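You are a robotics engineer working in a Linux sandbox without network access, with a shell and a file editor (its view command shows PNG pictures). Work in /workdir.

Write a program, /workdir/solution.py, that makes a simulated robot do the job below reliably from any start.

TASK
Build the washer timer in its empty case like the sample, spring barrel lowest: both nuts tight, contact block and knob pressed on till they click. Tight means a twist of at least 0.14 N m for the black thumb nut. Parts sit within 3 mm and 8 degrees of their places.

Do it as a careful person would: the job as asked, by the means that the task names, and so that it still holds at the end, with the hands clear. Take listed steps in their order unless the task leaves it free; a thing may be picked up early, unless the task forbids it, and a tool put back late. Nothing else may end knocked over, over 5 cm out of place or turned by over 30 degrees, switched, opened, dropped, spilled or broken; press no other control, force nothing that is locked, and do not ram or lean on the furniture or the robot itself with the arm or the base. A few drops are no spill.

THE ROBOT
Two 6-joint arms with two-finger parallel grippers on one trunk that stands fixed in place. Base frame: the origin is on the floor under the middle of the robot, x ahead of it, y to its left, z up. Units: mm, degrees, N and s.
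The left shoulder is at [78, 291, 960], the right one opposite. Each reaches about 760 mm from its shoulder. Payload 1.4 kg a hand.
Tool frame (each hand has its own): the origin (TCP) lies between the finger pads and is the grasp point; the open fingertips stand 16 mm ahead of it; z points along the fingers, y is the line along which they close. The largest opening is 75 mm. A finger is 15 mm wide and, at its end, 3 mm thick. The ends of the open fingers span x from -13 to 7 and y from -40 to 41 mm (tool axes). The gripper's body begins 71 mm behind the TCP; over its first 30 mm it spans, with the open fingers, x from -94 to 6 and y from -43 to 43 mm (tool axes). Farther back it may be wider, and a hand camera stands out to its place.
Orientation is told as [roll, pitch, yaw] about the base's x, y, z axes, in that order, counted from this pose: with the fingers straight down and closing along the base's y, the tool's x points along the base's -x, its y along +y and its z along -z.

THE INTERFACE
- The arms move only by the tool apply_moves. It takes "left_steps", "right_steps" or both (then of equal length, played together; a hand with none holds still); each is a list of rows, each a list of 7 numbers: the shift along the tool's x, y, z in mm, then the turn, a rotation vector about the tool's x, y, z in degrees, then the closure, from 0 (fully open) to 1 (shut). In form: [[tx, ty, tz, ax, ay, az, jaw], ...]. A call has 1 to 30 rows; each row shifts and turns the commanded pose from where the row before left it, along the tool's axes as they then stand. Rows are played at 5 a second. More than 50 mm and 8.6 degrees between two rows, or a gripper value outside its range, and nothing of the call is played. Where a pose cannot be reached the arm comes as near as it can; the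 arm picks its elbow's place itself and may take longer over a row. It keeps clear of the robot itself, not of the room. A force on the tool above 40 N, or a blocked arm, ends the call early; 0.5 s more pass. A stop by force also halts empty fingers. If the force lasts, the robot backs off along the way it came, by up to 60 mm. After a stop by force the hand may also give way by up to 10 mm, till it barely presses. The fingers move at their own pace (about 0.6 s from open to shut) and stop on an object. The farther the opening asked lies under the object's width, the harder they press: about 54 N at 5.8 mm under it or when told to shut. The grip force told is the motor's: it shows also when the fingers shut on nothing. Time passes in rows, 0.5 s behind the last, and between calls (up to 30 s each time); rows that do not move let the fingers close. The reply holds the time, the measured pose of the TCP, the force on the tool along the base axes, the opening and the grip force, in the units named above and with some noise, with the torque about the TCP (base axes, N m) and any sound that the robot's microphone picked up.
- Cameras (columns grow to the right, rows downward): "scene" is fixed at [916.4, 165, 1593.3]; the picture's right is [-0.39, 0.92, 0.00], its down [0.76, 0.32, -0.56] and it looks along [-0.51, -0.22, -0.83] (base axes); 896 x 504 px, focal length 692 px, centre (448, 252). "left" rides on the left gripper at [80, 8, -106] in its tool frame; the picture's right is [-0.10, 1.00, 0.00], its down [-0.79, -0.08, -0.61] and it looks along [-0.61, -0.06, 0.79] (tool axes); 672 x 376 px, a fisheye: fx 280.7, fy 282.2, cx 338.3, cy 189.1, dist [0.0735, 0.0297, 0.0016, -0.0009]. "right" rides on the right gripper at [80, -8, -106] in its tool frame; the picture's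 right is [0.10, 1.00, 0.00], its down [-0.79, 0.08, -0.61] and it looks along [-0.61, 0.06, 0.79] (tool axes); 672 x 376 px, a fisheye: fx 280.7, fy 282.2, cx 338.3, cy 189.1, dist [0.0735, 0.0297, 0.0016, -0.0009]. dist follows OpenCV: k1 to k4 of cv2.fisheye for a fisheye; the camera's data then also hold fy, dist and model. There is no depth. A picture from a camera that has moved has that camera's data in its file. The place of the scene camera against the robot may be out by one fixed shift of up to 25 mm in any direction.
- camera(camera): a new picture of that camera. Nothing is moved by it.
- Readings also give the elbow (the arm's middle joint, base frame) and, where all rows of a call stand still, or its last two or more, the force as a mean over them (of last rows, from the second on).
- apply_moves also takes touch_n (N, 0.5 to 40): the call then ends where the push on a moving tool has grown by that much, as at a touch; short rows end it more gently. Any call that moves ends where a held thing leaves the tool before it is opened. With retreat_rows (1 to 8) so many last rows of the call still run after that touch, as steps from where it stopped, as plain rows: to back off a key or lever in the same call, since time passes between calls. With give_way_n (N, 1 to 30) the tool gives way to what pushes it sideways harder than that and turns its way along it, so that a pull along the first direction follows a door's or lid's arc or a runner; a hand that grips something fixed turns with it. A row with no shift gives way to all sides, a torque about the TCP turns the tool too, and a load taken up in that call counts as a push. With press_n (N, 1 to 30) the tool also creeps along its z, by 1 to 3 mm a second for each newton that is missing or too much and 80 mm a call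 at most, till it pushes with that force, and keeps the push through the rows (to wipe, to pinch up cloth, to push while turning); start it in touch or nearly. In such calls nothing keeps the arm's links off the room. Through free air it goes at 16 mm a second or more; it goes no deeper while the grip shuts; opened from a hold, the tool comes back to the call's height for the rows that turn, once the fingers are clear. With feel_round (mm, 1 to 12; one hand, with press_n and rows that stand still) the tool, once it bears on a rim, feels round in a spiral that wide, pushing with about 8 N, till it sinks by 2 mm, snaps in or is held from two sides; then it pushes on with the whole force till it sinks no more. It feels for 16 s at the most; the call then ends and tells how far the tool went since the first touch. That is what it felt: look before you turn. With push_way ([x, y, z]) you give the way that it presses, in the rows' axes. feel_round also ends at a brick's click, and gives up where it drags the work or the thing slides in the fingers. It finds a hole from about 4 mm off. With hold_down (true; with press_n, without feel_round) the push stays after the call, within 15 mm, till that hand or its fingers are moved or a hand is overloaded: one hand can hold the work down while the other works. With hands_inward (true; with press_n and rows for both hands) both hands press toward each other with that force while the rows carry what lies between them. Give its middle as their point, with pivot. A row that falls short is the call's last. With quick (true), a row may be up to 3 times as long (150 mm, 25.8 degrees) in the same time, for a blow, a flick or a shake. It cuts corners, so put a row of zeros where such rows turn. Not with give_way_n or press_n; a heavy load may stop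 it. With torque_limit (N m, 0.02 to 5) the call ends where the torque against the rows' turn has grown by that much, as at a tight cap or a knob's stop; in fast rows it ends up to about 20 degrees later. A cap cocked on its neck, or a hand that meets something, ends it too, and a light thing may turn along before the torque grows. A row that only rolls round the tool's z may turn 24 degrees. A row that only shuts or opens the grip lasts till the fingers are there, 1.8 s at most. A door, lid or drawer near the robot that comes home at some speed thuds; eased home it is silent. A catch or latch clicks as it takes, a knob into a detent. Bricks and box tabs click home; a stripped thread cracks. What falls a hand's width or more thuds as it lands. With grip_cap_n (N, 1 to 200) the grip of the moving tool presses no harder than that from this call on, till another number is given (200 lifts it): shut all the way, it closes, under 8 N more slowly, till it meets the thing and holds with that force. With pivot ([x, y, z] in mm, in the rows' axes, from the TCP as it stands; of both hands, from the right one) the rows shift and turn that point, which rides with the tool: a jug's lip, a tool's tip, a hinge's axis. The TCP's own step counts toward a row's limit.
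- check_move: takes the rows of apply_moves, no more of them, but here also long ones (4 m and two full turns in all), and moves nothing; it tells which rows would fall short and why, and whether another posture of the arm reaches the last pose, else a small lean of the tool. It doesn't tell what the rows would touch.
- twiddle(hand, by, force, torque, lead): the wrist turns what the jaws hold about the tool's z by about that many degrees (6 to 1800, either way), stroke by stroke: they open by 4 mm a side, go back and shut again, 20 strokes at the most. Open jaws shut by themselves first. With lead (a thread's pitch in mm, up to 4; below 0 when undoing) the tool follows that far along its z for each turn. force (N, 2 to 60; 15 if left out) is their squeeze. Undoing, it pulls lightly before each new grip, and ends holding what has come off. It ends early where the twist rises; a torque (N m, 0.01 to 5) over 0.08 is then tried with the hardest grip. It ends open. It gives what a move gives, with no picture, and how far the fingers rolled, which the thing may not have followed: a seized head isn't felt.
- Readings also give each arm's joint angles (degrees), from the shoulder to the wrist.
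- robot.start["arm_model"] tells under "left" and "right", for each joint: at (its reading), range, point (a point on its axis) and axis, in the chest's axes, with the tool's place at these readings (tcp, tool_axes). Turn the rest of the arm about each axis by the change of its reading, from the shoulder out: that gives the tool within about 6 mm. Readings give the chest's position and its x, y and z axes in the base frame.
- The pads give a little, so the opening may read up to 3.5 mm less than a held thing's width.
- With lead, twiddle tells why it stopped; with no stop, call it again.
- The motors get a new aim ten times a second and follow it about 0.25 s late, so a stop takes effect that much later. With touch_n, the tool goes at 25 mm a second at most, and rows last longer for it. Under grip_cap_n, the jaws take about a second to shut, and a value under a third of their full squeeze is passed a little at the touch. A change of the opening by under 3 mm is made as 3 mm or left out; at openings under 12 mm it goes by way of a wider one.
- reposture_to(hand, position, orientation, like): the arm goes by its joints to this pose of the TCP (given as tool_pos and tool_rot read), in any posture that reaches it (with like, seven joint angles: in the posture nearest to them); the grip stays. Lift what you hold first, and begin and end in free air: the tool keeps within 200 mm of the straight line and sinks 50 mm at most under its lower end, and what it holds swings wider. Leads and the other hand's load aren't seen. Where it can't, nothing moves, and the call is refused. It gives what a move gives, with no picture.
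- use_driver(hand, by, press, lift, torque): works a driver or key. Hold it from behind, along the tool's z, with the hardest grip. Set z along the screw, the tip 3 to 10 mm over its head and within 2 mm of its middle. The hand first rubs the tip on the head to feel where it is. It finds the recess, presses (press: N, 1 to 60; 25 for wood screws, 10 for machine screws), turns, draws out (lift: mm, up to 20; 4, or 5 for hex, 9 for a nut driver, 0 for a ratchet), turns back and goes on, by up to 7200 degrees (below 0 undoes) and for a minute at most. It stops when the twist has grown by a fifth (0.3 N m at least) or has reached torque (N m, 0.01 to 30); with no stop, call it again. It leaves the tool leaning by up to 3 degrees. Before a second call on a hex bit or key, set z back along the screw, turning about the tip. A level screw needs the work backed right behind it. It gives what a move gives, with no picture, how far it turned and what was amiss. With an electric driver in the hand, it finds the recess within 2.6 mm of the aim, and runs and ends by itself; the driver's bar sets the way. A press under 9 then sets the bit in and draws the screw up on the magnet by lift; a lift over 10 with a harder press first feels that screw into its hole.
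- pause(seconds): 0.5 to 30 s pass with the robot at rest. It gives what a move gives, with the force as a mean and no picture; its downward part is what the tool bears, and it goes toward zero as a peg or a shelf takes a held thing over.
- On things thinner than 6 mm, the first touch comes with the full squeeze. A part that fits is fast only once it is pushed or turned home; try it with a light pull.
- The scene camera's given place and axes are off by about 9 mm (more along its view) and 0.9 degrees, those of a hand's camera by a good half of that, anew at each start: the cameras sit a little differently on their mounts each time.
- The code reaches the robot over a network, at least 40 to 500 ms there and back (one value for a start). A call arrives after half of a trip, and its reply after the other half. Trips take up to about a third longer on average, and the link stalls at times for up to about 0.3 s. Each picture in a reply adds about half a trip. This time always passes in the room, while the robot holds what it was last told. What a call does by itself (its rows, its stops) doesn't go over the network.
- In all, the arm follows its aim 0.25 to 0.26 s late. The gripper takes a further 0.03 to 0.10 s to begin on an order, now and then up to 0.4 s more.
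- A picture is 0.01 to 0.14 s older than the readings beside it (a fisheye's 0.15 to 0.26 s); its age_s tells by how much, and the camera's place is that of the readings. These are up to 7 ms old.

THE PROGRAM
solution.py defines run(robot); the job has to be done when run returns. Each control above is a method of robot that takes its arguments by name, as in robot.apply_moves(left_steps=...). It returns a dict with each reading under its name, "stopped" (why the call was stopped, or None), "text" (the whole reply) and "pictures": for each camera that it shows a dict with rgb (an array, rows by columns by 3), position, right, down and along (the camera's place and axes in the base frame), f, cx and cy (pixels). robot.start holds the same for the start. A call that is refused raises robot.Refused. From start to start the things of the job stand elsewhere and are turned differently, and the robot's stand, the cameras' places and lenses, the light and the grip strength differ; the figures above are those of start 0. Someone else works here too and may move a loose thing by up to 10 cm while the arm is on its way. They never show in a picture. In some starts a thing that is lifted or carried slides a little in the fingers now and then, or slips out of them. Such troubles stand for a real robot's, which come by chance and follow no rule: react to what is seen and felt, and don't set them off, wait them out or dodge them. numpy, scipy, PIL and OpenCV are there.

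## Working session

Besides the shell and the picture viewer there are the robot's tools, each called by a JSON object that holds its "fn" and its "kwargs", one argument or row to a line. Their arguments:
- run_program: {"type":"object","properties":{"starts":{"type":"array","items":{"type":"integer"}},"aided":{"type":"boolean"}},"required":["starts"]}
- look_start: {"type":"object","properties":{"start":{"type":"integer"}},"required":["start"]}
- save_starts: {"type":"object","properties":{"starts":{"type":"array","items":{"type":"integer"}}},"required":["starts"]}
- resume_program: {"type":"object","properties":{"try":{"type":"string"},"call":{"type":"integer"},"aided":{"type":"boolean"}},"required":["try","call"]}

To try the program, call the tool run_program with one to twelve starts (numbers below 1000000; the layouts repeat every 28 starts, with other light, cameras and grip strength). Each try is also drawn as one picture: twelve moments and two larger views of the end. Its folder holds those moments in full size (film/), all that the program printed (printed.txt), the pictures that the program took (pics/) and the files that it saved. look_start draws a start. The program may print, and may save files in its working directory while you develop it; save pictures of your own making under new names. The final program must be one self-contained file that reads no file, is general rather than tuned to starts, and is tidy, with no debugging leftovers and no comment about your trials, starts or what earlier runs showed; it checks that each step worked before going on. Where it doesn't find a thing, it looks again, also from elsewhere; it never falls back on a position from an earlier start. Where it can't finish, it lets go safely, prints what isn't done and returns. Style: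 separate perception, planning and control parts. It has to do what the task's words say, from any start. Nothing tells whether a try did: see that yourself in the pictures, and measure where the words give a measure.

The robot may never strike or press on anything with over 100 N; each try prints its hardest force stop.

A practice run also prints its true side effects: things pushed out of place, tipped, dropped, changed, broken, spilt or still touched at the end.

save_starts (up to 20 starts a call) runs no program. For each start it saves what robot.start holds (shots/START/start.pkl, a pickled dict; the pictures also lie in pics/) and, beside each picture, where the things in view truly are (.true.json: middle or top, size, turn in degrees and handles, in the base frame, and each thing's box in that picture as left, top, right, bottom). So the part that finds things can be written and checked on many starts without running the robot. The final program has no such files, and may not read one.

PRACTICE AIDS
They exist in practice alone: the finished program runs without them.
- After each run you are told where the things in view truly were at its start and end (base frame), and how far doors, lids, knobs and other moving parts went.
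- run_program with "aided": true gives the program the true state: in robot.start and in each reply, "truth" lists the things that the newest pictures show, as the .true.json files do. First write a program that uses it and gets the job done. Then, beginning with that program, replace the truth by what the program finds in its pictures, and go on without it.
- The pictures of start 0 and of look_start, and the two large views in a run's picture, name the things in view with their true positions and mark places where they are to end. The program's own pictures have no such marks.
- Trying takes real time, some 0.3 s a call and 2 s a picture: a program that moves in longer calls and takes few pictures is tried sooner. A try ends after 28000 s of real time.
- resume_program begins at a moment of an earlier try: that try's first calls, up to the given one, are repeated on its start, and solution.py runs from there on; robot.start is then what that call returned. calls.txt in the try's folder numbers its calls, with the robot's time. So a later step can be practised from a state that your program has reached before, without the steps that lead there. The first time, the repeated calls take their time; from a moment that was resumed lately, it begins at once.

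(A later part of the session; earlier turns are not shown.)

```bash
cd /workdir && cat src/30_kinematics.py src/35_planning.py
```

```text
# ======================================================================================
# Planning: the arms' kinematics
# ======================================================================================

REAL_JOINTS = [0, 1, 3, 4, 5, 6]    # of the seven that the readings list
SHOULDER, ELBOW = 1, 2
PITCHING = np.array([False, True, True, True, False, False])     # the joints with level, parallel axes


class Chain:
    """An arm as its readings describe it, in the robot's base frame."""

    def __init__(self, model, chest):
        self.at = np.array(model["at"])[REAL_JOINTS]
        self.limits = np.array(model["range"])[REAL_JOINTS]
        self.points = np.array(model["point"])[REAL_JOINTS] + chest
        self.axes = unit(np.array(model["axis"])[REAL_JOINTS])
        tool = Rotation.from_matrix(np.array(model["tool_axes"]).T).as_matrix()
        self.tool = frame(tool, np.array(model["tcp"]) + chest)

        wrist = self.points[4] + self.axes[4] * (self.axes[4] @ (self.points[5] - self.points[4]))
        self.wrist, self.roll_axis = moved(inverse(self.tool), wrist), self.axes[5] @ tool
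        plane = np.cross(self.axes[1], UP) + 1j * UP
        shoulder, upper, lower, link = np.diff([*self.points[:4], wrist], axis=0) @ plane
        self.links = shoulder, abs(upper), abs(lower), link / (self.axes[4] @ plane)
        self.zeros = self._angles(self.tool) - self.at

    def walk(self, joints):
        """The tool's pose, and the axis and a point of each joint."""
        turns = turn((joints - self.at)[..., None] * self.axes)
        links = frame(turns, self.points - (turns @ self.points[..., None])[..., 0])
        pose, axes, points = np.broadcast_to(np.eye(4), joints.shape[:-1] + (4, 4)), [], []
        for k in range(6):
            axes.append(pose[..., :3, :3] @ self.axes[k])
            points.append(pose[..., :3, :3] @ self.points[k] + pose[..., :3, 3])
            pose = pose @ links[..., k, :, :]
        return pose @ self.tool, np.stack(axes, -2), np.stack(points, -2)

    def pose(self, joints):
        return self.walk(joints)[0]

    def _angles(self, poses):
        """Each joint's angle, counted from a zero of the arm's geometry."""
        roll_axis = poses[..., :3, :3] @ self.roll_axis
        wrist = poses[..., :3, :3] @ self.wrist + poses[..., :3, 3] - self.points[0]
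        outward = unit(wrist * (1, 1, 0))
        pitch_axis = np.cross(UP, outward)
        swing_axis = unit(np.cross(pitch_axis, roll_axis))

        def in_plane(vector):
            return np.sum(vector * outward, -1) + 1j * vector[..., 2]

        def about(axis, first, second):
            return np.arctan2(np.sum(axis * np.cross(first, second), -1), np.sum(first * second, -1))

        shoulder, upper, lower, link = self.links
        span = in_plane(wrist) - link * in_plane(swing_axis) - shoulder
        bend = np.arccos(np.clip((np.abs(span) ** 2 - upper ** 2 - lower ** 2) / (2 * upper * lower), -1, 0.995))
        rise = np.angle(span) - np.angle(upper + lower * np.exp(-1j * bend))
        return np.degrees(np.stack([
            np.arctan2(outward[..., 1], outward[..., 0]) * np.sign(self.axes[0, 2]), -rise, bend,
            rise - bend - np.angle(in_plane(swing_axis)), about(swing_axis, pitch_axis, roll_axis),
            about(roll_axis, swing_axis, poses[..., :3, 0])], -1))

    def solve(self, poses):
        """The elbow-up joints for the poses; the arm is stretched towards those out of its reach."""
        middle = self.limits.mean(1)
        return middle + wrapped(self._angles(poses) - self.zeros - middle)


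class ArmModel:
    """Where the fingers truly are for given joint readings; learnt from the hand's pictures.

    The state holds a step of the arm's stand, an offset for each joint, the sag of four joints under
    the hand's weight, a step of the tool, and a last step that is forgotten as the arm moves on.
    """
    STAND, OFFSET, SAG, TOOL, LOCAL = slice(0, 6), slice(6, 12), slice(12, 16), slice(16, 22), slice(22, 28)
    LOCAL_DOUBT = spread(0.9, 0.25)

    def __init__(self, chain, stand):
        self.chain = chain
        self.shoulder = frame(origin=chain.points[1])
        self.stand, self.shoulder_at = stand, moved(stand, chain.points[0])
        self.state = np.zeros(28)
        self.doubt = np.diag(np.r_[[20] * 3, [1.5] * 3, 1, 1, 1.5, 3, 3, 3, [1.5] * 4, [1.5] * 3, [0.6] * 3,
                                   np.zeros(6)] ** 2)
        self.doubt[self.LOCAL, self.LOCAL] = self.LOCAL_DOUBT
        self.seen_at = None

    def _memory(self, joints):
        if self.seen_at is None:
            return np.zeros(joints.shape[:-1])
        return np.exp(-0.5 * (length(joints - self.seen_at) / 25) ** 2 - 0.03)

    def base(self, state=None):
        """The pose of the robot's base in the case frame."""
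        step = nudge((self.state if state is None else state)[..., self.STAND])
        return self.stand @ self.shoulder @ step @ inverse(self.shoulder)

    def _errors(self, joints, state=None):
        """The true stand, what is to be added to the joint readings, and the step of the tool."""
        if state is None:
            state = np.tile(self.state, joints.shape[:-1] + (1,))
            state[..., self.LOCAL] *= self._memory(joints)[..., None]
        read, axes, points = self.chain.walk(joints)
        weight_at = moved(read, [(-44, 0, -120)])
        offset = state[..., self.OFFSET].copy()
        offset[..., 1:5] += state[..., self.SAG] * np.cross(axes, weight_at - points)[..., 1:5, 2] / 300
        return self.base(state), offset, nudge(state[..., self.TOOL] + state[..., self.LOCAL])

    def tool(self, joints, state=None):
        """The tool's pose in the case frame."""
        stand, offset, step = self._errors(joints, state)
        return stand @ self.chain.pose(joints + offset) @ step

    def joints_for(self, poses, rounds=3):
        """The joint readings at which the tool is at the poses."""
        joints = self.chain.at
        for _ in range(rounds):
            stand, offset, step = self._errors(joints)
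            joints = self.chain.solve(inverse(stand) @ poses @ inverse(step)) - offset
        return joints

    def _slopes(self, joints, state):
        poses = self.tool(joints, state + np.vstack([np.zeros(28), 1e-3 * np.eye(28)]))
        return poses[0], step_of(inverse(poses[0]) @ poses[1:]).T * 1e3

    def _carried_to(self, joints):
        keep = np.ones(28)
        keep[self.LOCAL] = memory = self._memory(joints)
        doubt = self.doubt * np.outer(keep, keep)
        doubt[self.LOCAL, self.LOCAL] += (1 - memory ** 2) * self.LOCAL_DOUBT
        return self.state * keep, doubt

    def doubt_at(self, joints):
        """The covariance of the tool's pose as a step in its own frame."""
        state, doubt = self._carried_to(joints)
        slopes = self._slopes(joints, state)[1]
        return slopes @ doubt @ slopes.T

    def learn(self, joints, tool, information, jolt=0.0):
        """Takes in a measured tool pose; the higher the jolt, the more of the error is taken as passing."""
        noise = np.linalg.inv(information + 1e-6 * np.eye(6)) + spread(0.1, 0.04)
        before, doubt = self._carried_to(joints)
        doubt[self.LOCAL, self.LOCAL] += jolt * self.LOCAL_DOUBT
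        state = before
        for _ in range(4):
            pose, slopes = self._slopes(joints, state)
            gain = doubt @ slopes.T @ np.linalg.inv(slopes @ doubt @ slopes.T + noise)
            state = before + gain @ (step_of(inverse(pose) @ tool) + slopes @ (state - before))
        doubt = doubt - gain @ slopes @ doubt
        self.state, self.doubt, self.seen_at = state, (doubt + doubt.T) / 2, joints.copy()



# ======================================================================================
# Planning: room for the hand, grips and routes
# ======================================================================================

class Relief:
    """The heights of the things on the table, each widened by several margins."""
    MARGINS = (1.5, 3, 5, 8, 22)
    CRAMP = np.array([np.inf, 5, 2, 0.7, 0, 0])     # the cost of keeping only so many of the margins
    CORNER, SIZE = np.array([-400, -500]), np.array([700, 1200])
    CLUTTER = Solid([(130, 300, -500, 700, 0, 35, "unknown")])

    def __init__(self, bodies, part=None):
        """The pin or shaft that goes through the part is left out."""
        height = np.full(self.SIZE[::-1], -20, np.float32)
        hulls = [moved(pose, hull) for solid, pose in (*bodies, (self.CLUTTER, HERE)) if solid is not TRUNK
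                 for hull in solid.hulls()]
        for hull in sorted(hulls, key=lambda points: points[:, 2].max()):
            if hull[:, 2].max() > 0.5:
                cv2.fillConvexPoly(height, cv2.convexHull(self._cells(hull)), float(hull[:, 2].max()))
        if part is not None and part.round:
            cv2.circle(height, self._cells(part.seat[:3, 3]).tolist(), int(part.widths[0] / 2 - 1), -20, -1)
        discs = (cv2.getStructuringElement(cv2.MORPH_ELLIPSE, (2 * int(m) + 1,) * 2) for m in self.MARGINS)
        self.layers = np.stack([cv2.dilate(height, disc) for disc in discs], -1)
        self.layers[..., -1] = np.maximum(self.layers[..., -1], 12)

    def _cells(self, points):
        return np.clip(np.round(points[..., :2]) - self.CORNER, 0, self.SIZE - 1).astype(np.int32)

    def depths(self, points):
        """How deep a set of points lies in the things, for each margin."""
        cells = self._cells(points)
        return (self.layers[cells[..., 1], cells[..., 0]] - points[..., 2:].astype(np.float32)).max(-2)

    def cramp(self, points):
        return self.CRAMP[(self.depths(points) < -1).sum(-1)]

    def rise(self, points):
        """How far a set of points has to be raised to move sideways freely."""
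        return np.maximum(self.depths(points)[..., -1] + 8, 0)


TRUNK_ROOM = 10.0


def trunk_gap(points):
    """How near a set of points in the base frame comes to the trunk."""
    return length(points - np.clip(points, *TRUNK.boxes[0].T)).min(-1)


def overhang(points):
    """How far a set of points in the base frame has to go forward before it can rise past the trunk."""
    front, side, top = TRUNK.boxes[0, :, 1] + TRUNK_ROOM
    under = (np.abs(points[..., 1]) < side) & (points[..., 2] < top)
    return np.maximum((front + TRUNK_ROOM - points[..., 0]) * under, 0).max(-1)


def way_out(model, points):
    """The shift that takes a set of points from under the trunk."""
    return overhang(moved(inverse(model.base()), points))[..., None] * model.base()[:3, 0]


def trunk_costs(model, tools, hand):
    """What the trunk adds to the cost of bringing the hand down to each tool pose."""
    tools = inverse(model.base()) @ tools
    costs, near = np.zeros(len(tools)), np.flatnonzero(tools[:, 0, 3] < 400)
    points = moved(tools[near], hand[near])
    out = overhang(points)[:, None, None]
    gap = np.min([trunk_gap(points + out * (share, 0, 0) + height * UP)
                  for share, height in ((0, 0), (0, 20), (0.5, 35))], 0)
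    hidden = trunk_gap(moved(raised(tools[near], 15), np.linspace(CAMERA_AT, FINGERTIP, 12)))
    costs[near] = np.where(gap < TRUNK_ROOM, np.inf, (np.maximum(25 - gap, 0) / 10) ** 2)
    costs[near] += out[:, 0, 0] / 30 + np.maximum(12 - hidden, 0) / 6
    return costs


def strain(model, tools):
    """The cost of the arm's posture at tool poses; inf where it cannot or should not go."""
    joints = model.joints_for(tools, rounds=2)
    elbow = joints[..., ELBOW] + min(model.state[model.OFFSET][ELBOW], 0)
    spare = np.minimum(joints - model.chain.limits[:, 0], model.chain.limits[:, 1] - joints).min(-1)
    outriggers = moved(inverse(model.base()) @ tools, [CAMERA_AT, (-44, 0, -166), (-94, 0, -90)])
    off_arms = (outriggers[..., 0] > 150).all(-1)
    cost = (np.maximum(48 - elbow, 0) / 10) ** 2 + (np.maximum(15 - spare, 0) / 8) ** 2
    cost += ((joints[..., 4] - 90) / 50) ** 2
    return np.where((elbow > 28) & (elbow < 150) & (spare > 5) & off_arms, cost, np.inf)


def above_ground(tools, hand):
    """The tool poses, raised where the hand would reach into the mat or the table."""
    lowest = np.sum(tools[..., None, 2, :3] * hand, -1).min(-1) + tools[..., 2, 3]
    return shifted(tools, np.maximum(ground_at(tools[..., :3, 3]) + 0.2 - lowest, 0)[..., None] * UP)


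def pose_costs(model, tools, openings, relief):
    """What it costs to bring the hand down to each tool pose; inf where that cannot be done."""
    flat, openings = tools.reshape(-1, 4, 4), np.broadcast_to(openings, tools.shape[:-2]).ravel()
    costs = np.full(len(flat), np.inf)
    steep = np.flatnonzero((flat[:, 2, 2] < -0.55) & (np.abs(flat[:, 2, 1]) < 0.4))
    for k in np.array_split(steep, len(steep) // 600 + 1):
        cost = strain(model, flat[k])
        k, cost = k[np.isfinite(cost)], cost[np.isfinite(cost)]
        if len(k):
            hand = hand_points(openings[k])
            low = above_ground(flat[k], hand)
            points = moved(low, hand)
            high = shifted(low, np.maximum(relief.rise(points), 30)[:, None] * UP + way_out(model, points))
            tilt = np.degrees(np.arcsin(-low[:, 2, 0]))
            cost = np.maximum(cost, strain(model, high)) + relief.cramp(points) + ((tilt - 10) / 28) ** 2
            cost += (np.maximum(18 - points[:, SHUT_HAND[:, 3] == 0, 2].min(1), 0) / 10) ** 2
            cost += trunk_costs(model, low, hand)
            costs[k] = np.where(low[:, 2, 3] - flat[k, 2, 3] < 4, cost, np.inf)
    return costs.reshape(tools.shape[:-2])


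@dataclass
class Transfer:
    """One arm takes a part with one grip and puts it somewhere."""
    side: str
    grip: np.ndarray        # the tool in the part's frame
    width: float            # of the part, between the fingers
    room: float             # how much wider the fingers open around it
    start: np.ndarray       # the part's poses
    end: np.ndarray
    final: bool             # the end is the part's seat
    cost: float             # of the whole route


TRANSFER_COST = 3.0
FINGER_ROOM, LEAST_ROOM = 12.0, 4.5


def turns_of(part, room):
    step = 360 if not part.round else 10 if room == FINGER_ROOM else 5
    return upright(np.zeros(3), np.arange(0.0, 360, step))


def grip_costs(part, places, models, relief, room=FINGER_ROOM):
    """The costs of holding a part, by place, arm, turn and grip."""
    tools = places[:, None, None] @ turns_of(part, room)[:, None] @ part.grips
    return np.stack([pose_costs(model, tools, part.widths + room, relief) for model in models.values()], 1)


def is_hemmed_in(part, models, relief):
    return grip_costs(part, part.pose[None], models, relief).min() > 7


def resting_places(part, relief):
    """Poses in which a part can be put down on the mat between two transfers."""
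    grid = ground_grid((-140, -130), (50, 270), 10).reshape(-1, 3)
    spots = []
    for spot in grid[relief.depths(grid[:, None] + 36 * ALL_ROUND[:, :3, 0] * np.tile([1, 0.5], 18)[:, None])[:, 3] < 0]:
        if all(length(spot - other) > 45 for other in spots):
            spots.append(spot)
    spots = upright(np.reshape(spots, (-1, 3)))
    if part.round:
        return spots
    stances = [LYING, LEANING] if part.kind == "block" else [HERE]
    places = (spots[:, None, None] @ ALL_ROUND[::2, None] @ np.array(stances)).reshape(-1, 4, 4)
    outline = moved(places, part.solid.points[::4])
    return places[(relief.depths(outline)[:, 3] < 0) & (ground_at(outline) == 0).all(-1)]


def plan_transfer(part, models, relief, shunned=(), room=FINGER_ROOM, aside=False):
    """The first transfer of the cheapest route of a part to its seat; None if there is no route.

    models holds the ArmModel of each side; shunned lists earlier transfers that went wrong; aside asks
    for a route by way of a resting place.
    """
    sides, turns = list(models), turns_of(part, room)
    places = np.array([part.pose, part.seat])
    costs = grip_costs(part, places, models, relief, room)
    if not np.isfinite(costs[0].min()):
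        return None
    if not part.round:
        square = np.abs(part.grips[:, :2, 1]).max(1) > 0.99
        awkward = (length(part.grips[:, :2, 3]) / 30) ** 2 + (part.kind == "block") * (part.grips[:, 2, 0] / 0.55) ** 4
        costs[1] += np.where(square, awkward, np.inf)
    for transfer in shunned:
        for place, failed in enumerate((transfer.start, transfer.end)):
            off = step_of(inverse(failed @ transfer.grip) @ places[place] @ turns[:, None] @ part.grips)
            costs[place, sides.index(transfer.side)] += 2 * np.exp(-(length(off) / 25) ** 2)
    if aside or costs.min(2).sum(0).min() > TRANSFER_COST + 2:
        rests = resting_places(part, relief)
        rests = rests[length(step_of(inverse(part.pose) @ rests)) > 15]
        places = np.concatenate([places, rests])
        costs = np.concatenate([costs, grip_costs(part, rests, models, relief, room)])

    best = costs.min(2)
    to_go = np.where(np.arange(len(places)) == 1, 0, np.inf)
    for _ in range(3):
        onward = (best + to_go[:, None, None]).min(0)
        to_go = np.minimum(to_go, (best + onward).min((1, 2)) + TRANSFER_COST)
    totals = best[0] + best + to_go[:, None, None] + TRANSFER_COST
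    totals[:1 + aside] = np.inf
    if not np.isfinite(totals.min()):
        return None
    place, side, grip = np.unravel_index(totals.argmin(), totals.shape)
    start, end = (places[k] @ turns[costs[k, side, :, grip].argmin()] for k in (0, place))
    return Transfer(sides[side], part.grips[grip], part.widths[grip], room, start, end, place == 1, totals.min())


@dataclass
class Pull:
    """One arm hooks a part from behind with its fingers a little open and draws it over the mat."""
    side: str
    opening: float
    hook: np.ndarray        # the tool behind the part
    way: np.ndarray         # the shift of the part
    cost: float             # with the transfer that follows


HOOK_GAP = 6.0


def hooks(part, bearing):
    """Tool poses in which the backs of the fingers can draw a part along a bearing, and how awkward each is."""
    grid = np.meshgrid(np.arange(15.0, 51, 5), np.arange(-20.0, 21, 10), np.arange(-16.0, 17, 8))
    tilt, skew, roll = (values.ravel() for values in grid)
    corners = moved(part.pose, part.corners)
    tip = np.array([*corners.mean(0)[:2], 0.7 * corners[:, 2].min() + 0.3 * corners[:, 2].max()])
    facing = about_z(bearing + 180 + skew)
    forward = facing[:, :, 0]
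    beyond = ((forward + np.outer(np.tan(np.radians(tilt)), UP)) @ (corners - tip).T).max(1)
    axes = facing @ turn(np.outer(roll, (1, 0, 0))) @ tool_axes(tilt, 0.0)
    return frame(axes, tip + beyond[:, None] * forward - axes @ FINGERTIP), (skew / 20) ** 2 + (roll / 12) ** 2


def plan_pull(part, models, relief, later):
    """The cheapest pull that brings a part to where a hand can take it among the later things, or None."""
    middle = moved(part.pose, part.solid.middle)
    core = middle + 0.7 * (moved(part.pose, part.solid.points) - middle)
    opening = 0.7 * length(part.corners[:, :2]).max()
    stations, pulls = np.arange(-HOOK_GAP, 190, 9), []
    for bearing in np.arange(0.0, 360, 5):
        ways = stations[:, None] * about_z(bearing)[:, 0]
        ways = ways[:1 + np.cumprod(relief.depths(core + ways[1:, None])[:, 0] < 0).sum()]
        tools, awkward = hooks(part, bearing)
        tools = shifted(tools, ways[:, None])
        for side, model in models.items():
            usable = np.isfinite(pose_costs(model, tools[0], opening, relief))
            if len(ways) > 4 and usable.any():
                costs = np.maximum.accumulate(pose_costs(model, tools[:, usable], opening, relief)) + awkward[usable]
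                pulls += [Pull(side, opening, tools[0, usable][costs[k].argmin()], ways[k],
                               costs[k].min() + stations[k] / 80 + 2.5 * TRANSFER_COST) for k in range(4, len(ways), 3)]
    pulls = sorted((pull for pull in pulls if np.isfinite(pull.cost)), key=lambda pull: pull.cost)[:40]
    for pull in pulls:
        pull.cost += grip_costs(part, shifted(part.pose, pull.way)[None], models, later).min()
    return min((pull for pull in pulls if np.isfinite(pull.cost)), key=lambda pull: pull.cost, default=None)


def plan_move(part, models, relief, failed, later=None):
    """The next Transfer or Pull for a part, or None; given the relief of later things, it is only moved clear."""
    shunned, aside = [move for move in failed if isinstance(move, Transfer)], later is not None
    transfer = plan_transfer(part, models, relief, shunned, FINGER_ROOM, aside)
    if transfer is not None and len(failed) < 4 and not is_hemmed_in(part, models, relief):
        return transfer
    transfer = transfer or plan_transfer(part, models, relief, shunned, LEAST_ROOM, aside)
    pull = plan_pull(part, models, relief, later or relief) if part.pose[2, 3] < 7 else None
    moves = sorted(filter(None, (transfer, pull)), key=lambda move: move.cost)
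    return moves[len(failed) // 2 % len(moves)] if moves else None


@dataclass
class Strokes:
    """How an arm turns a nut: with one grip, from the first heading down to the last."""
    side: str
    seat: np.ndarray
    grip: np.ndarray
    first: float
    last: float

    def tools(self, headings):
        return turned(self.seat, headings) @ self.grip

    def arc(self, start, end):
        return self.tools(np.linspace(start, end, int(abs(end - start) / 14) + 2))

    def heading_of(self, tool):
        middle = (self.first + self.last) / 2
        return middle + wrapped(yaw_of(level_axes(tool)) - middle)


def plan_strokes(nut, models, relief):
    """The longest strokes that an arm can make on a nut on its stud; None if there are none."""
    headings = np.arange(-360.0, 360, 5)
    grips = pinches(4)
    tools = turned(nut.seat, headings)[:, None] @ grips
    best, strokes = 0, None
    for side, model in models.items():
        costs = pose_costs(model, tools, nut.widths[0] + FINGER_ROOM, relief)
        for grip, cost in zip(grips, costs.T):
            for steps in range(6, 37, 2):
                worst = np.lib.stride_tricks.sliding_window_view(cost, steps + 1).max(1)
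                worth = steps / (worst.min() + 4)
                if worth > best:
                    last = headings[worst.argmin()]
                    best, strokes = worth, Strokes(side, nut.seat, grip, last + 5 * steps, last)
    return strokes


def plan_view(model, mount, bodies, target, distance, elevation, swing=0.0):
    """A tool pose whose camera looks at a target as nearly as the arm allows from a distance and an elevation;
    swing turns the line of sight away from that from the shoulder."""
    bearing = np.degrees(np.arctan2(*(target - model.shoulder_at)[1::-1])) + swing
    changes = np.stack(np.meshgrid(np.arange(-40, 301, 20), np.arange(-30, 31, 5), np.arange(-60, 61, 10)), -1)
    farther, steeper, aside = changes.reshape(-1, 3).T
    axes = tool_axes(np.degrees(np.arcsin(mount[2, 2])) - elevation - steeper, bearing + aside)
    eyes = target - (distance + farther)[:, None] * (axes @ mount[:3, 2])
    tools = frame(axes, eyes - axes @ mount[:3, 3])
    to_base, relief, hand = inverse(model.base()), Relief(bodies), hand_points(FULL_OPENING)
    costs = strain(model, tools) + (farther / 50) ** 2 + (steeper / 10) ** 2 + (aside / 20) ** 2
    costs += (np.maximum(TRUNK.boxes[0, 0, 1] + 40 - moved(to_base, eyes)[:, 0], 0) / 12) ** 2
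    usable = (k for k in np.argsort(costs)[:np.isfinite(costs).sum()]
              if not relief.rise(moved(raised(tools[k], -25), hand)) and trunk_gap(moved(to_base @ tools[k], hand)) > 25)
    for k in usable:
        if cast(bodies, eyes[k], unit(target - eyes[k])[None])[0][0] > length(target - eyes[k]) - 35:
            return tools[k]
    return None
```

```bash
cd /workdir && cat src/50_arm.py
```

```text
# ======================================================================================
# Control: one arm with its gripper and camera
# ======================================================================================

class Trouble(Exception):
    """A step did not go as planned."""


def read_pose(reply, side):
    axes = Rotation.from_euler("xyz", reply[f"{side}_tool_rot"], degrees=True).as_matrix()
    return frame(axes @ FINGERS_DOWN, reply[f"{side}_tool_pos"])


class Arm:
    """Moves an arm through the friction of its joints.

    A joint trails its aim by a lag that depends on the way it runs. The aims are set that much ahead,
    and the lags are learnt from where the joints come to rest.
    """
    LAG = np.array([0.7, 1.4, 0.95, 0.9, 0.9, 0.85])
    FLEX = np.array([0.08, 0.07, 0.04, 0.15, 0.08, 0.13])     # reading ahead of the link, per degree of lag
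    PLAY = np.array([0.17, 0, 0, 0, 0.08, 0])                 # the same, by backlash
    STIFFNESS = np.array([1400.0, 1400, 1400, 175, 175, 175])  # N mm per degree of lag

    def __init__(self, robot, side):
        start = robot.start
        self.robot, self.side = robot, side
        self.chain = Chain(start["arm_model"][side], np.round(start["chest position"], -1))
        self.model = None
        self.told_mount = inverse(read_pose(start, side)) @ Picture(start["pictures"][side]).told
        self.mount = self.told_mount
        self.lag = np.array([-self.LAG, self.LAG])
        self.closure = 0.0
        self.aim = None
        self.clicked = False    # the last sound of a push fit was that of going home
        self._read(start)

    # -- readings

    def _set_joints(self, read):
        lag = np.zeros(6) if self.aim is None else self.aim - read
        self.read_joints = read
        self.joints = read - self.FLEX * lag - self.PLAY * np.tanh(lag / 0.12)

    def _read(self, reply):
        self._set_joints(self.chain.solve(read_pose(reply, self.side)))
        self.reply, self.opening = reply, reply[f"{self.side}_width"]
        for sound in re.findall(r"\b(snap|click|pop)", reply["text"].partition("heard:")[2].partition("\n")[0]):
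            self.clicked = sound != "pop"

    @property
    def tool(self):
        return self.model.tool(self.joints)

    def miss(self, goal, point=FINGERTIP):
        """From a point of the tool to where it would be at the goal."""
        return moved(goal, point) - moved(self.tool, point)

    # -- commands

    def _ask(self, control, **arguments):
        try:
            return getattr(self.robot, control)(**arguments)
        except self.robot.Refused as refusal:
            raise Trouble(f"the {self.side} arm refuses: {refusal}") from refusal

    def _rows(self, aims):
        poses = self.chain.pose(np.vstack([self.aim, aims]))
        return step_of(inverse(poses[:-1]) @ poses[1:])

    def _cut(self, aims, longest):
        """The aims with more put in between wherever a row would be too long."""
        for _ in range(4):
            rows = self._rows(aims)
            cuts = 1 + (np.maximum(length(rows[:, :3]) / 48, length(rows[:, 3:]) / 8.3) / longest).astype(int)
            aims = np.vstack([np.linspace(a, b, n + 1)[1:] for a, b, n in zip([self.aim, *aims], aims, cuts)])
        return aims

    def send(self, steps, aim, **options):
        """Plays steps of the commanded pose, which end at the aim (None if that is not known)."""
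        rows = [[*map(float, step), self.closure] for step in steps]
        reply = self._ask("apply_moves", **{f"{self.side}_steps": rows}, **options)
        self.aim = None if reply["stopped"] or "out of reach" in reply["text"] else aim
        self._read(reply)
        return self.aim is not None

    def play(self, aims, **options):
        """Commands a list of joint aims; tells whether all were played."""
        aims = self._cut(np.array(aims), 3 if options.get("quick") else 1)
        batches = (aims[k:k + 30] for k in range(0, len(aims), 30))
        return all(self.send(self._rows(batch), batch[-1], **options) for batch in batches)

    def take_command(self):
        """Sets the aim to where the arm stands, if it is not known."""
        if self.aim is None:
            aim = self.joints + self.lag.mean(0)
            pose = self.chain.pose(aim)
            angles = Rotation.from_matrix(pose[:3, :3] @ FINGERS_DOWN).as_euler("xyz", degrees=True)
            reply = self._ask("reposture_to", hand=self.side, position=pose[:3, 3].tolist(),
                              orientation=angles.tolist(), like=np.insert(aim, 2, 0).tolist())
            self.aim = aim
            self._read(reply)

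    def aims_for(self, path):
        """The aims that run the joints along a path, and the way in which each joint runs last."""
        self.take_command()
        aims, before, way = [], self.joints, np.zeros(6)
        lag = np.clip(self.aim - self.joints, *self.lag)
        for joints in path:
            running = np.abs(joints - before) > 0.03
            way = np.where(running, np.sign(joints - before), way)
            lag = np.where(running, np.where(way > 0, self.lag[1], self.lag[0]), lag)
            if not aims and np.abs(before + lag - self.aim).max() > 0.3:
                aims.append(before + lag)
            aims.append(joints + lag)
            before = np.where(running, joints, before)
        return np.array(aims), way

    def follow(self, path, free=True, **options):
        """Runs the joints along a path; free says that nothing should be in the way."""
        path = np.clip(path, *(self.chain.limits + (2.5, -2.5)).T)
        for _ in range(3):
            start, (aims, way) = self.joints, self.aims_for(path)
            done = self.play([*aims, aims[-1]], **options)
            short = path[-1] - self.joints
            if not free:
                return done
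            if done and np.abs(short).max() < 2.5:
                lesson = np.clip(short, -0.6, 0.6) * (way * (path[-1] - start) > 0.6)
                self.lag += lesson * np.where([way < 0, way > 0], 0.4, 0.1)
                return True
            note("  short", short)  #DBG
            self.aim = None
            if self.reply["stopped"]:
                break
            path = path[length(path - self.joints).argmin():]
        raise Trouble(f"the {self.side} arm did not get where it was sent")

    def line(self, goal, pace):
        """Joints along the straight way to a tool pose, slowing down towards its end."""
        step = step_of(inverse(self.tool) @ goal)
        count = int(np.ceil(max(length(step[:3]), 4 * length(step[3:])) / pace)) + 1
        share = 1 - np.linspace(1, 0, count + 1)[1:] ** 1.4
        return self.model.joints_for(between(self.tool, goal, share))

    def glide(self, goal, pace=12.0, **options):
        return self.follow(self.line(goal, pace), **options)

    def lift(self, height):
        """Goes straight up with the three joints that cannot sway the hand sideways."""
        path = self.line(raised(self.tool, height), pace=15)
        self.follow(np.where(PITCHING, path, self.joints))

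    def swing(self, joints, rise=None):
        """Goes to a posture through free air; rise tells for tool poses how much higher they have to be."""
        count = int(np.ceil(np.abs(joints - self.joints).max() / 5.5)) + 2
        share = (1 - np.cos(np.linspace(0, np.pi, count + 1)[1:, None])) / 2
        path = self.joints + share * (joints - self.joints)
        if rise is not None:
            apart = np.abs(np.arange(count) - np.arange(count)[:, None])
            for _ in range(2):
                tools = self.model.tool(path)
                lever = length((tools[:, :3, 3] - self.model.shoulder_at)[:, :2])
                path[:, SHOULDER] -= np.degrees((rise(tools) - 15 * np.maximum(apart - 1, 0)).max(1) / lever)
        self.follow(np.vstack([path, joints]))

    def rates(self, point):
        """How a point of the tool moves per degree of each joint, one row a joint."""
        poses = self.model.tool(self.joints + np.vstack([np.zeros(6), 0.01 * np.eye(6)]))
        places = moved(poses, [point])[:, 0]
        return (places[1:] - places[0]) / 0.01

    def downward(self):
        """The steps of the joints that lower the tool by a millimetre."""
        here, lower = self.model.joints_for(raised(self.tool, np.array([[0], [-1]])))
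        return (lower - here) * PITCHING

    def deepen(self, depth):
        """Goes on downwards from the last aim."""
        self.take_command()
        self.play(self.aim + np.outer([depth / 2, depth, depth], self.downward()))

    def settle(self, point, height):
        """Goes on downwards where a point of the tool has stopped short of a height."""
        for _ in range(2):
            over = moved(self.tool, point)[2] - height
            if over > 1.2:
                note(f"  deepen {over:.1f}")  #DBG
                self.deepen(min(over + 0.5, 6))

    def dip(self, point, target, depth, may_roll=False):
        """Brings a point of the tool to a target close by and then straight down.

        The base joint is too coarse for this, so the wrist makes the sideways step.
        """
        rates, miss = self.rates(point), target - moved(self.tool, point)
        axes = self.chain.walk(self.joints)[1] @ self.model.stand[:3, :3].T
        across = axes[SHOULDER]
        used = [1, 2, 3]
        if may_roll and abs(rates[5] @ across) > max(0.35, abs(miss @ across) / 5):
            used.append(5)
        elif abs(miss @ across) > 0.5:
            used.append(4)
        over, down = np.zeros(6), self.downward()
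        over[used] = (*miss, 0) @ np.linalg.pinv(np.c_[rates, axes @ across][used])
        path = [over * (share, share, share, share, 1, 1) for share in (0.3, 0.7)]
        path += [over + down * step for step in np.linspace(0, depth, 2 + int(depth / 2.5))]
        self.follow(self.joints + path, free=False)

    def load(self, point, force):
        """The lags with which the joints press a point of the tool with a force."""
        return np.degrees(self.rates(point) @ force) / self.STIFFNESS * (1 + self.FLEX)

    def choose_opening(self, opening):
        """Sets the opening that the fingers take during the next move."""
        self.closure = float(np.clip(1 - opening / FULL_OPENING, 0, 1))

    def set_opening(self, opening, **options):
        self.choose_opening(opening)
        self.send(np.zeros((1, 6)), self.aim, **options)

    # -- the camera

    def snap(self):
        """A picture of the hand's camera."""
        picture = Picture(self.robot.camera(camera=self.side)["pictures"][self.side])
        self._set_joints(self.chain.solve(picture.told @ inverse(self.told_mount)))
        picture.joints, picture.opening = self.joints, self.opening
        return picture

    def pose_picture(self, picture):
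        picture.pose = self.model.tool(picture.joints) @ self.mount
        picture.hidden[:] = 0
        picture.hide_hand(self.mount, picture.opening)

    def camera_doubt(self, joints):
        to_camera = adjoint(inverse(self.mount))
        return to_camera @ self.model.doubt_at(joints) @ to_camera.T

    def learn(self, picture, fit, jolt=0.0):
        to_camera = adjoint(inverse(self.mount))
        information = to_camera.T @ fit.information @ to_camera
        self.model.learn(picture.joints, fit.pose @ inverse(self.mount), information, jolt)
        picture.pose = self.model.tool(picture.joints) @ self.mount
```

```bash
cd /workdir && cat src/60_hand.py
```

```text
# ======================================================================================
# Control: what a hand can do with the parts
# ======================================================================================

class Lost(Trouble):
    """A part is not where it was thought to be."""


class Moved(Trouble):
    """A part was found somewhere else."""


def squared(held, solid):
    """How a part lies in the hand once the pads have shut on it."""
    across = held[:3, np.abs(held[1, :3]).argmax()]
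    axes = Rotation.align_vectors((0, np.sign(across[1]), 0), across)[0].as_matrix()
    held = frame(axes, FINGERTIP - axes @ FINGERTIP) @ held
    return shifted(held, (0, -moved(held, solid.middle)[1], 0))


class Hand:
    """An arm that looks at the parts, takes them and builds them in."""
    PARKED = np.array([-55.0, -5, 95, 70, 90, 0])
    PECKS = ((0, 0), (0, 0), (-1.5, 0), (1.5, 0), (0, 0), (-3, 0), (3, 0), (0, 1.4), (0, -1.4), (0, 0),
             (1.6, 1.6), (-1.6, -1.6), (1.6, -1.6), (-1.6, 1.6))      # along and across the camera's view
    HARD_TWIST = 0.16   # N m beyond the friction of the joints

    def __init__(self, robot, side, world):
        self.arm, self.world = Arm(robot, side), world
        self.calibrated = False
        self.part = None
        self.held = None        # the part in the tool frame
        self.width = 0.0        # of the part, between the fingers
        self.origin = None      # the pose in which the part was taken

    # -- getting about

    def outline(self):
        """Points over the hand and what it holds, in the tool frame."""
        points = hand_points(max(self.arm.opening, FULL_OPENING * (1 - self.arm.closure)))
        return points if self.part is None else np.vstack([points, moved(self.held, self.part.solid.points[::3])])

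    def rise_needed(self):
        """A function that tells for tool poses how much higher the hand has to be to move sideways."""
        relief, points = Relief(self.world.bodies(self.part)), self.outline()
        return lambda tools: relief.rise(moved(tools, points))

    def rise(self, least=0.0):
        arm = self.arm
        height = max(self.rise_needed()(arm.tool), least)
        out = way_out(arm.model, moved(arm.tool, self.outline()))
        if length(out) > 3:
            goal = shifted(raised(arm.tool, height), out)
            arm.lift(min(height, 15))
            arm.glide(goal)
        elif height > 3:
            arm.lift(height)

    def travel(self, goal, least=0.0):
        """Goes to a clear place over a goal, at least so much higher."""
        self.rise()
        rise = self.rise_needed()
        clear = shifted(goal, way_out(self.arm.model, moved(goal, self.outline())))
        self.arm.swing(self.arm.model.joints_for(raised(clear, max(rise(goal), rise(clear), least))), rise)

    def park(self):
        """Gets out of the other arm's way."""
        if np.abs(self.arm.joints - self.PARKED).max() > 5:
            if self.arm.model is None:
                self.arm.swing(self.PARKED)
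            else:
                self.rise()
                self.arm.swing(self.PARKED, self.rise_needed())

    # -- looking

    def fit_view(self, picture, wide):
        """Fits a picture's pose to the case; also tells how surprising the result is."""
        arm, others = self.arm, self.world.loose_bodies()
        arm.pose_picture(picture)
        doubt = arm.camera_doubt(picture.joints)
        fit = Fit(picture.pose) if wide else fit_camera(picture, doubt, others, (8, 5, 3, 2, 1.5))
        if wide or fit.count > 200 and fit.support < 0.4:
            fit = search_camera(picture, doubt * (1 if wide else 4), others)
        step = step_of(inverse(picture.pose) @ fit.pose)
        return fit, step @ np.linalg.solve(doubt + np.linalg.inv(fit.information + 1e-6 * np.eye(6)), step)

    def look(self, wide=False):
        """Takes a picture and learns from it where the hand is, if it shows the case clearly."""
        arm = self.arm
        if self.part is not None:
            self.part.pose = arm.tool @ self.held
        for _ in range(2):
            picture = arm.snap()
            fit, surprise = self.fit_view(picture, wide)
            if surprise < 60:
                break
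            note(f"     cam surprised {fit.support:.2f}/{fit.count} s{surprise:.0f}")  #DBG
        before = arm.miss(HERE)  #DBG
        found = fit.support * fit.count
        if fit.support > (0.4 if fit.count > 80 else 0.7) and found > 25 and (surprise < 60 or found > 300):
            arm.learn(picture, fit, jolt=max(surprise - 15, 0) / 50)
            picture.fit = fit
        note(f"     cam {'rejected ' * (picture.fit is None)}{fit.support:.2f}/{fit.count} s{surprise:.0f}", before - arm.miss(HERE))  #DBG
        return picture

    def go_to_view(self, target, distance, elevation, swing=0.0):
        view = plan_view(self.arm.model, self.arm.mount, self.world.bodies(), target, distance, elevation, swing)
        if view is None:
            raise Trouble(f"the {self.arm.side} hand finds no place to look from")
        self.travel(view)

    def overview(self):
        """A picture of the table from the posture in which the arm began."""
        self.arm.choose_opening(FULL_OPENING)
        self.arm.swing(self.arm.chain.at)
        picture = self.arm.snap()
        picture.hide_hand(self.arm.mount, picture.opening)
        return picture

    def calibrate(self):
        """Learns the errors of the arm and of its camera's mount from three views of the case."""
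        arm, pictures = self.arm, []
        arm.choose_opening(FULL_OPENING)
        for view in ((300, 50, 0), (260, 44, -35), (230, 36, 35)):
            self.go_to_view(np.array([0, -20, FLOOR]), *view)
            pictures.append(self.look(wide=True))
        mount = fit_mount(pictures, arm.told_mount)
        note("mount", step_of(inverse(arm.told_mount) @ mount.pose), mount.support)  #DBG
        pictures = [picture for picture in pictures if picture.fit is not None]
        if not pictures or mount.support < 0.25:
            raise Trouble(f"the {arm.side} camera does not show the case and the fingers")
        arm.mount, arm.model = mount.pose, ArmModel(arm.chain, arm.model.stand)
        for picture in pictures:
            arm.learn(picture, picture.fit)
        self.world.base, self.calibrated = arm.model.base(), True

    def sight(self, picture, part, expected):
        """The pose of a part that should lie about where it is expected."""
        others, middle = self.world.bodies(part), moved(expected, part.solid.middle)
        close, all_round = ([0], [0]) if part.round else (np.r_[-12:13:3], np.r_[0:360:6])
        for yaws, reach in ((close, 20), (all_round, 120)):
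            score, pose = sight_part(picture, part, turned(expected, yaws), around(middle, reach), others)[0]
            note(f"   sight {score:.2f}", pose[:3, 3] - expected[:3, 3])  #DBG
            fit = self.measure(picture, part, pose)
            if score * fit.support > 0.15:
                part.pose = fit.pose
                step = step_of(inverse(expected) @ fit.pose)
                if length(step[:3]) < 12 and length(step[3:]) < 12:
                    return fit.pose
                part.pose = self.world.settled(part, fit.pose)
                raise Moved(f"the {part.name} lies elsewhere")
        self.world.false_leads.append((part.name, middle))
        part.pose = None
        raise Lost(f"the {part.name} is not where it was seen")

    def measure(self, picture, part, pose):
        """Fits a part that rests on something at about that pose."""
        arm, rest = self.arm, self.world.settled(part, pose)
        ground = ground_at(moved(pose, part.corners))
        askew = rest[2, 3] < 7 and ground.min() < ground.max()
        ray = unit(moved(pose, part.solid.middle) - picture.pose[:3, 3])
        start = shifted(pose if askew else frame(rest[:3, :3], pose[:3, 3]), ray * (rest - pose)[2, 3] / ray[2])
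        sink = np.sqrt(arm.tool[2, :3] @ arm.model.doubt_at(arm.joints)[:3, :3] @ arm.tool[2, :3])
        lean = 7 if askew else 0.5
        doubt = along_own_axes(start, spread((4, 4, sink / 2 + askew), (lean, lean, 0.01 if part.round else 3)))
        fits = [fit_part(picture, part, start @ frame(origin=(0, along, 0)), doubt, self.world.bodies(part),
                         (6, 4, 3, 2, 1.5)) for along in ((0, -4, 4) if part.kind == "plate" else (0,))]
        fit = max(fits, key=lambda fit: fit.support)
        note(f"   fit {fit.support:.2f}/{fit.count} sink {sink:.1f}", fit.pose[:3, 3] - pose[:3, 3], fit.pose[:3, 3], f"lean {lean_of(fit.pose):.0f}")  #DBG
        return fit

    def look_again(self, part, pose):
        """Measures a part once more after a short move, unless it is hidden."""
        seen = inverse(self.arm.tool) @ pose
        picture = self.look()
        share = share_seen(picture, part, pose, self.world.bodies(part))
        fit = self.measure(picture, part, self.arm.tool @ seen)
        if share < 0.4 or share < 0.8 and fit.support < 0.4:
            note(f"   hidden {share:.2f}")  #DBG
            return pose
        if fit.support < 0.25:
            raise Moved(f"the {part.name} has shifted")
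        return fit.pose

    def look_at_held(self):
        """Learns where the hand is and how the part lies in it, which may have slid."""
        self.check_hold()
        picture, part, tool = self.look(), self.part, self.arm.tool
        to_part = adjoint(inverse(self.held)) @ adjoint(frame(origin=FINGERTIP))
        steady = spread((0.5, 0.3, 0.3), (0.3, 0.5, 0.3))
        slid = spread((1, 0.3, 1), (0.3, 4, 0.3)) + along_own_axes(tool, spread((0, 0, 4), 0))
        fits = [fit_part(picture, part, tool @ self.held, to_part @ doubt @ to_part.T, self.world.bodies(part), reaches)
                for doubt, reaches in ((steady, (3, 2, 1.5)), (slid, (12, 8, 5, 3, 2, 1.5)))]
        fit = fits[bool(fits[1].support > 1.25 * fits[0].support + 0.05)]
        note(f"   held {fits[0].support:.2f},{fits[1].support:.2f}/{fit.count}", step_of(inverse(tool @ self.held) @ fit.pose), "SLID" * (fit is fits[1]))  #DBG
        if fit.support > 0.2:
            self.held = inverse(tool) @ fit.pose

    # -- taking and putting down

    def check_hold(self):
        if not -5.5 < self.arm.opening - self.width < 3:
            raise Lost(f"the {self.part.name} is not between the fingers")

    def widest_opening(self, part, tool, least):
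        """How far the fingers can open at a tool pose without coming near other things."""
        openings = np.minimum(least + np.arange(0, 21, 4), FULL_OPENING)
        cramp = Relief(self.world.bodies(part), part).cramp(moved(tool, hand_points(openings)))
        return openings[np.cumprod(cramp[1:] == 0).sum()]

    def reach_round(self, part, pose, grip):
        """Sets the open fingers down on both sides of a part; returns its pose."""
        arm, lead = self.arm, np.zeros(3)
        for _ in range(4):
            top = moved(pose, part.corners)[:, 2].max()
            hover = np.clip(top + 4 - moved(pose @ grip, FINGERTIP)[2], 10, 22)
            arm.glide(raised(pose @ grip, hover), pace=15)
            pose = self.look_again(part, pose)
            arm.dip(FINGERTIP, moved(pose @ grip, FINGERTIP) + lead + 4 * UP, 5 if part.hub else 4)
            arm.settle(FINGERTIP, moved(pose @ grip, FINGERTIP)[2])
            pose = self.look_again(part, pose)
            ahead, aside, deep = arm.miss(pose @ grip) @ level_axes(arm.tool)
            note(f"  at grip: ahead {ahead:.1f} aside {aside:.1f} deep {deep:.1f} open {arm.opening:.0f}")  #DBG
            if abs(ahead) < (2.8 if part.round else 4) and abs(aside) < 5 and -3 < deep < 6:
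                return pose
            lead += 0.6 * level_axes(arm.tool) @ np.clip((ahead, aside, 0), -5, 5)
            arm.lift(hover + 6)
        raise Trouble(f"the fingers do not get round the {part.name}")

    def inspect(self, part):
        """The pose of a part, seen from a good place close by."""
        self.go_to_view(moved(part.pose, part.solid.middle), 160, 62)
        return self.sight(self.look(), part, part.pose)

    def approach(self, part, expected, tool, opening):
        """Sets the fingers down at a tool pose that is planned for the expected pose of a part; returns its pose."""
        self.arm.choose_opening(opening)
        self.travel(tool, least=50)
        picture = self.look()
        if share_seen(picture, part, expected, self.world.bodies(part)) > 0.85:
            pose = self.sight(picture, part, expected)
        else:
            pose = self.inspect(part)
            self.travel(tool, least=50)
            self.look()
        grip, relief = inverse(expected) @ tool, Relief(self.world.bodies(part), part)
        if length((pose - expected)[:2, 3]) > 4 and np.isinf(relief.cramp(moved(pose @ grip, hand_points(opening)))):
            part.pose = self.world.settled(part, pose)
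            raise Moved(f"the {part.name} lies too near to other things for this grip")
        return self.reach_round(part, pose, grip)

    def take(self, part, transfer):
        arm, opening = self.arm, transfer.width + transfer.room
        tool = above_ground(transfer.start @ transfer.grip, hand_points(opening))
        opening = opening if part.hub else self.widest_opening(part, tool, opening)
        pose = self.approach(part, transfer.start, tool, opening)
        self.held = squared(inverse(arm.tool) @ pose, part.solid)
        self.part, self.width, self.origin = part, transfer.width, transfer.start
        for force in (10, 200):     # a hard first touch can flip a small part
            arm.set_opening(0, grip_cap_n=force)
        note("  shut", arm.opening, arm.reply[arm.side + "_grasp_force"])  #DBG
        self.check_hold()
        self.rise(least=25)

    def pull(self, part, pull):
        arm, expected = self.arm, part.pose
        hook = above_ground(pull.hook, hand_points(pull.opening))
        start = self.approach(part, expected, hook, pull.opening)
        goal = shifted(hook, (start - expected)[:3, 3] * (1, 1, 0) + pull.way + HOOK_GAP * unit(pull.way))
        arm.glide(goal, pace=6, free=False)
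        note("  pulled", arm.miss(goal))  #DBG
        part.pose = self.world.settled(part, shifted(start, pull.way))
        self.rise(least=50)
        part.pose = self.world.settled(part, self.inspect(part))

    def let_go(self, pose):
        """Opens the fingers, leaves the part at a pose, and rises."""
        self.arm.set_opening(self.widest_opening(self.part, self.arm.tool, self.width + 9))
        self.part.pose, self.part = pose, None
        self.rise(least=45)

    def height_over(self, pose):
        return (self.arm.tool @ self.held)[2, 3] - pose[2, 3]

    def lower_to(self, pose):
        """Brings the held part down until it rests at a pose."""
        goal = above_ground(pose @ inverse(self.held), hand_points(self.width))
        if self.height_over(pose) > 14:
            self.arm.glide(raised(goal, 8), free=False)
        self.arm.glide(raised(goal, -2), pace=5, free=False)
        self.check_hold()
        note("  lowered", step_of(inverse(pose) @ self.arm.tool @ self.held))  #DBG

    def put_down(self, pose):
        self.travel(pose @ inverse(self.held), least=35)
        self.look_at_held()
        self.lower_to(pose)
        self.let_go(self.world.settled(self.part, self.arm.tool @ self.held))

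    def release(self):
        """Puts back what the hand still holds, and gets clear of the things."""
        if self.part is not None:
            try:
                self.check_hold()
                self.put_down(self.origin)
            except Lost:
                self.let_go(None)
        self.rise(least=25)

    def set_down_here(self):
        """Lowers what the hand holds until it touches something, and lets it go."""
        if self.part is not None:
            self.arm.glide(raised(self.arm.tool, -self.height_over(HERE)), pace=5, free=False, touch_n=10)
            self.let_go(None)

    # -- building in

    def bring_over(self, seat):
        self.travel(raised(seat, self.part.entry) @ inverse(self.held), least=25)
        self.look_at_held()

    def sinks_in(self, seat):
        """Tells whether the held part, dipped at its entry, goes on down."""
        arm, height = self.arm, self.height_over(seat)
        for _ in range(3):
            if arm.clicked or height < self.part.entry - 2.5:
                break
            arm.deepen(3)
            before, height = height, self.height_over(seat)
            if height > before - 0.7:
                break
        self.check_hold()
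        return arm.clicked or height < self.part.entry - 2.5

    def thread_on(self, seat):
        """Gets the held part onto its pin, stud or shaft, or into its pocket, by light dips."""
        arm, part, lead = self.arm, self.part, np.zeros(3)
        for peck in self.PECKS:
            arm.glide(raised(seat, part.entry + 4.5) @ inverse(self.held), pace=9)
            self.look_at_held()
            note("  hover", step_of(inverse(raised(seat, part.entry)) @ arm.tool @ self.held))  #DBG
            target = seat[:3, 3] + level_axes(arm.tool) @ (*peck, part.entry + 1)
            arm.dip(self.held[:3, 3], target + lead, 8, may_roll=part.round)
            lead += 0.4 * np.clip(target - (arm.tool @ self.held)[:3, 3], -3, 3) * (1, 1, 0)
            went_in = self.sinks_in(seat)
            note("  peck", step_of(inverse(raised(seat, part.entry)) @ arm.tool @ self.held), lead)  #DBG
            if went_in:
                return
            arm.lift(14)
        raise Trouble(f"the {part.name} does not go on")

    def press(self, seat):
        """Pushes the held part down harder and harder until it clicks."""
        arm, point = self.arm, self.held[:3, 3]
        arm.take_command()
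        per_newton, rest = arm.load(point, -UP), arm.aim
        for force in np.arange(4.0, 25, 4):
            done = arm.play(rest + np.outer([force - 2, force, force], per_newton))
            note(f"  press {force}", step_of(inverse(seat) @ arm.tool @ self.held), arm.reply[arm.side + "_force"])  #DBG
            if arm.clicked or not done:
                break
        if done:
            arm.play(rest + np.outer(np.linspace(force, 0, 4)[1:], per_newton))
        note(f"  eased", step_of(inverse(seat) @ arm.tool @ self.held), arm.reply[arm.side + "_force"])  #DBG
        return arm.clicked

    def build_in(self, seat):
        part, self.arm.clicked = self.part, False
        self.thread_on(seat)
        if part.fastening == "click":
            if not self.press(seat):
                raise Trouble(f"the {part.name} does not click")
        elif not part.fastening:
            self.lower_to(seat)
        self.let_go(raised(seat, 4.6 * (part.fastening == "thread")))

    def height_of(self, part):
        """How far a part is seen to stand over its seat; None if it is not seen there."""
        picture, others = self.look(), self.world.bodies(part)
        doubt = spread((0.4, 0.4, 1.5), (1.5, 1.5, 0.3))
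        fits = [fit_part(picture, part, raised(part.seat, height), doubt, others, (4, 3, 2, 1.5))
                for height in np.arange(0, part.entry + 1, 2.5)]
        fit = max(fits, key=lambda fit: fit.support * fit.count)
        height = fit.pose[2, 3] - part.seat[2, 3]
        note(f"  check {fit.support:.2f}/{fit.count} height {height:.1f} lean {lean_of(fit.pose):.0f}", *(f"{f.support:.1f}" for f in fits[:8]))  #DBG
        return height if fit.support > 0.25 and fit.count > 15 else None

    def stroke(self, nut, strokes):
        """Turns a nut by one stroke and goes back; tells the twist at its end, or None if the grip failed."""
        arm, width, axis = self.arm, nut.widths[0], inverse(strokes.grip)[:3, 3]
        arm.dip(axis, nut.seat[:3, 3] + 6 * UP, 6, may_roll=True)
        arm.settle(axis, nut.seat[2, 3])
        arm.set_opening(0)
        m0, w = moved(arm.tool, axis) - nut.seat[:3, 3], arm.opening  #DBG
        arc = arm.model.joints_for(strokes.arc(strokes.first, strokes.last))
        turned_round = -5.5 < arm.opening - width < 3 and arm.follow(arc[1:], free=False, quick=True)
        twist = arm.reply[f"{arm.side}_wrist_torque"][2] if turned_round else None
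        note("  stroke", m0, w, moved(arm.tool, axis) - nut.seat[:3, 3], f"at {strokes.heading_of(arm.tool):.0f}", "M", arm.reply[arm.side + "_wrist_torque"], arm.reply[arm.side + "_grasp_force"])  #DBG
        arm.set_opening(width + FINGER_ROOM)
        back = raised(strokes.arc(strokes.heading_of(arm.tool), strokes.first), 18)
        arm.follow(arm.model.joints_for(np.concatenate([raised(back[:1], -9), back])), quick=True)
        return twist

    def screw_down(self, nut, strokes):
        """Turns a nut until it lies on the plate and the fingers slip on it at their hardest grip."""
        arm, span = self.arm, strokes.first - strokes.last
        arm.choose_opening(nut.widths[0] + FINGER_ROOM)
        self.travel(strokes.tools(strokes.last))
        for heading in (strokes.last, strokes.last + span / 2):
            arm.swing(arm.model.joints_for(raised(strokes.tools(heading), 25)))
            self.look()
        arm.follow(arm.model.joints_for(raised(strokes.arc(strokes.last + span / 2, strokes.first), 18)))
        twists, hard, failed, down_at = [], 0, 0, np.inf
        while failed < 5 and len(twists) * span < 11 * 360:
            if hard > 1 or failed or len(twists) % 5 == 0:
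                height = self.height_of(nut)
                down_at = min(down_at, len(twists)) if height is not None and height < 1.1 else np.inf
                if down_at <= len(twists) - (0 if hard > 1 else 2.5 * 360 / span):
                    return self.rise(least=30)
            twist = self.stroke(nut, strokes)
            failed = failed + 1 if twist is None else 0
            if twist is not None:
                running = np.median(twists) if len(twists) > 3 else 0.1
                hard = hard + 1 if twist > running + self.HARD_TWIST else 0
                twists.append(twist)
        raise Trouble("the thumb nut does not get tight")
```

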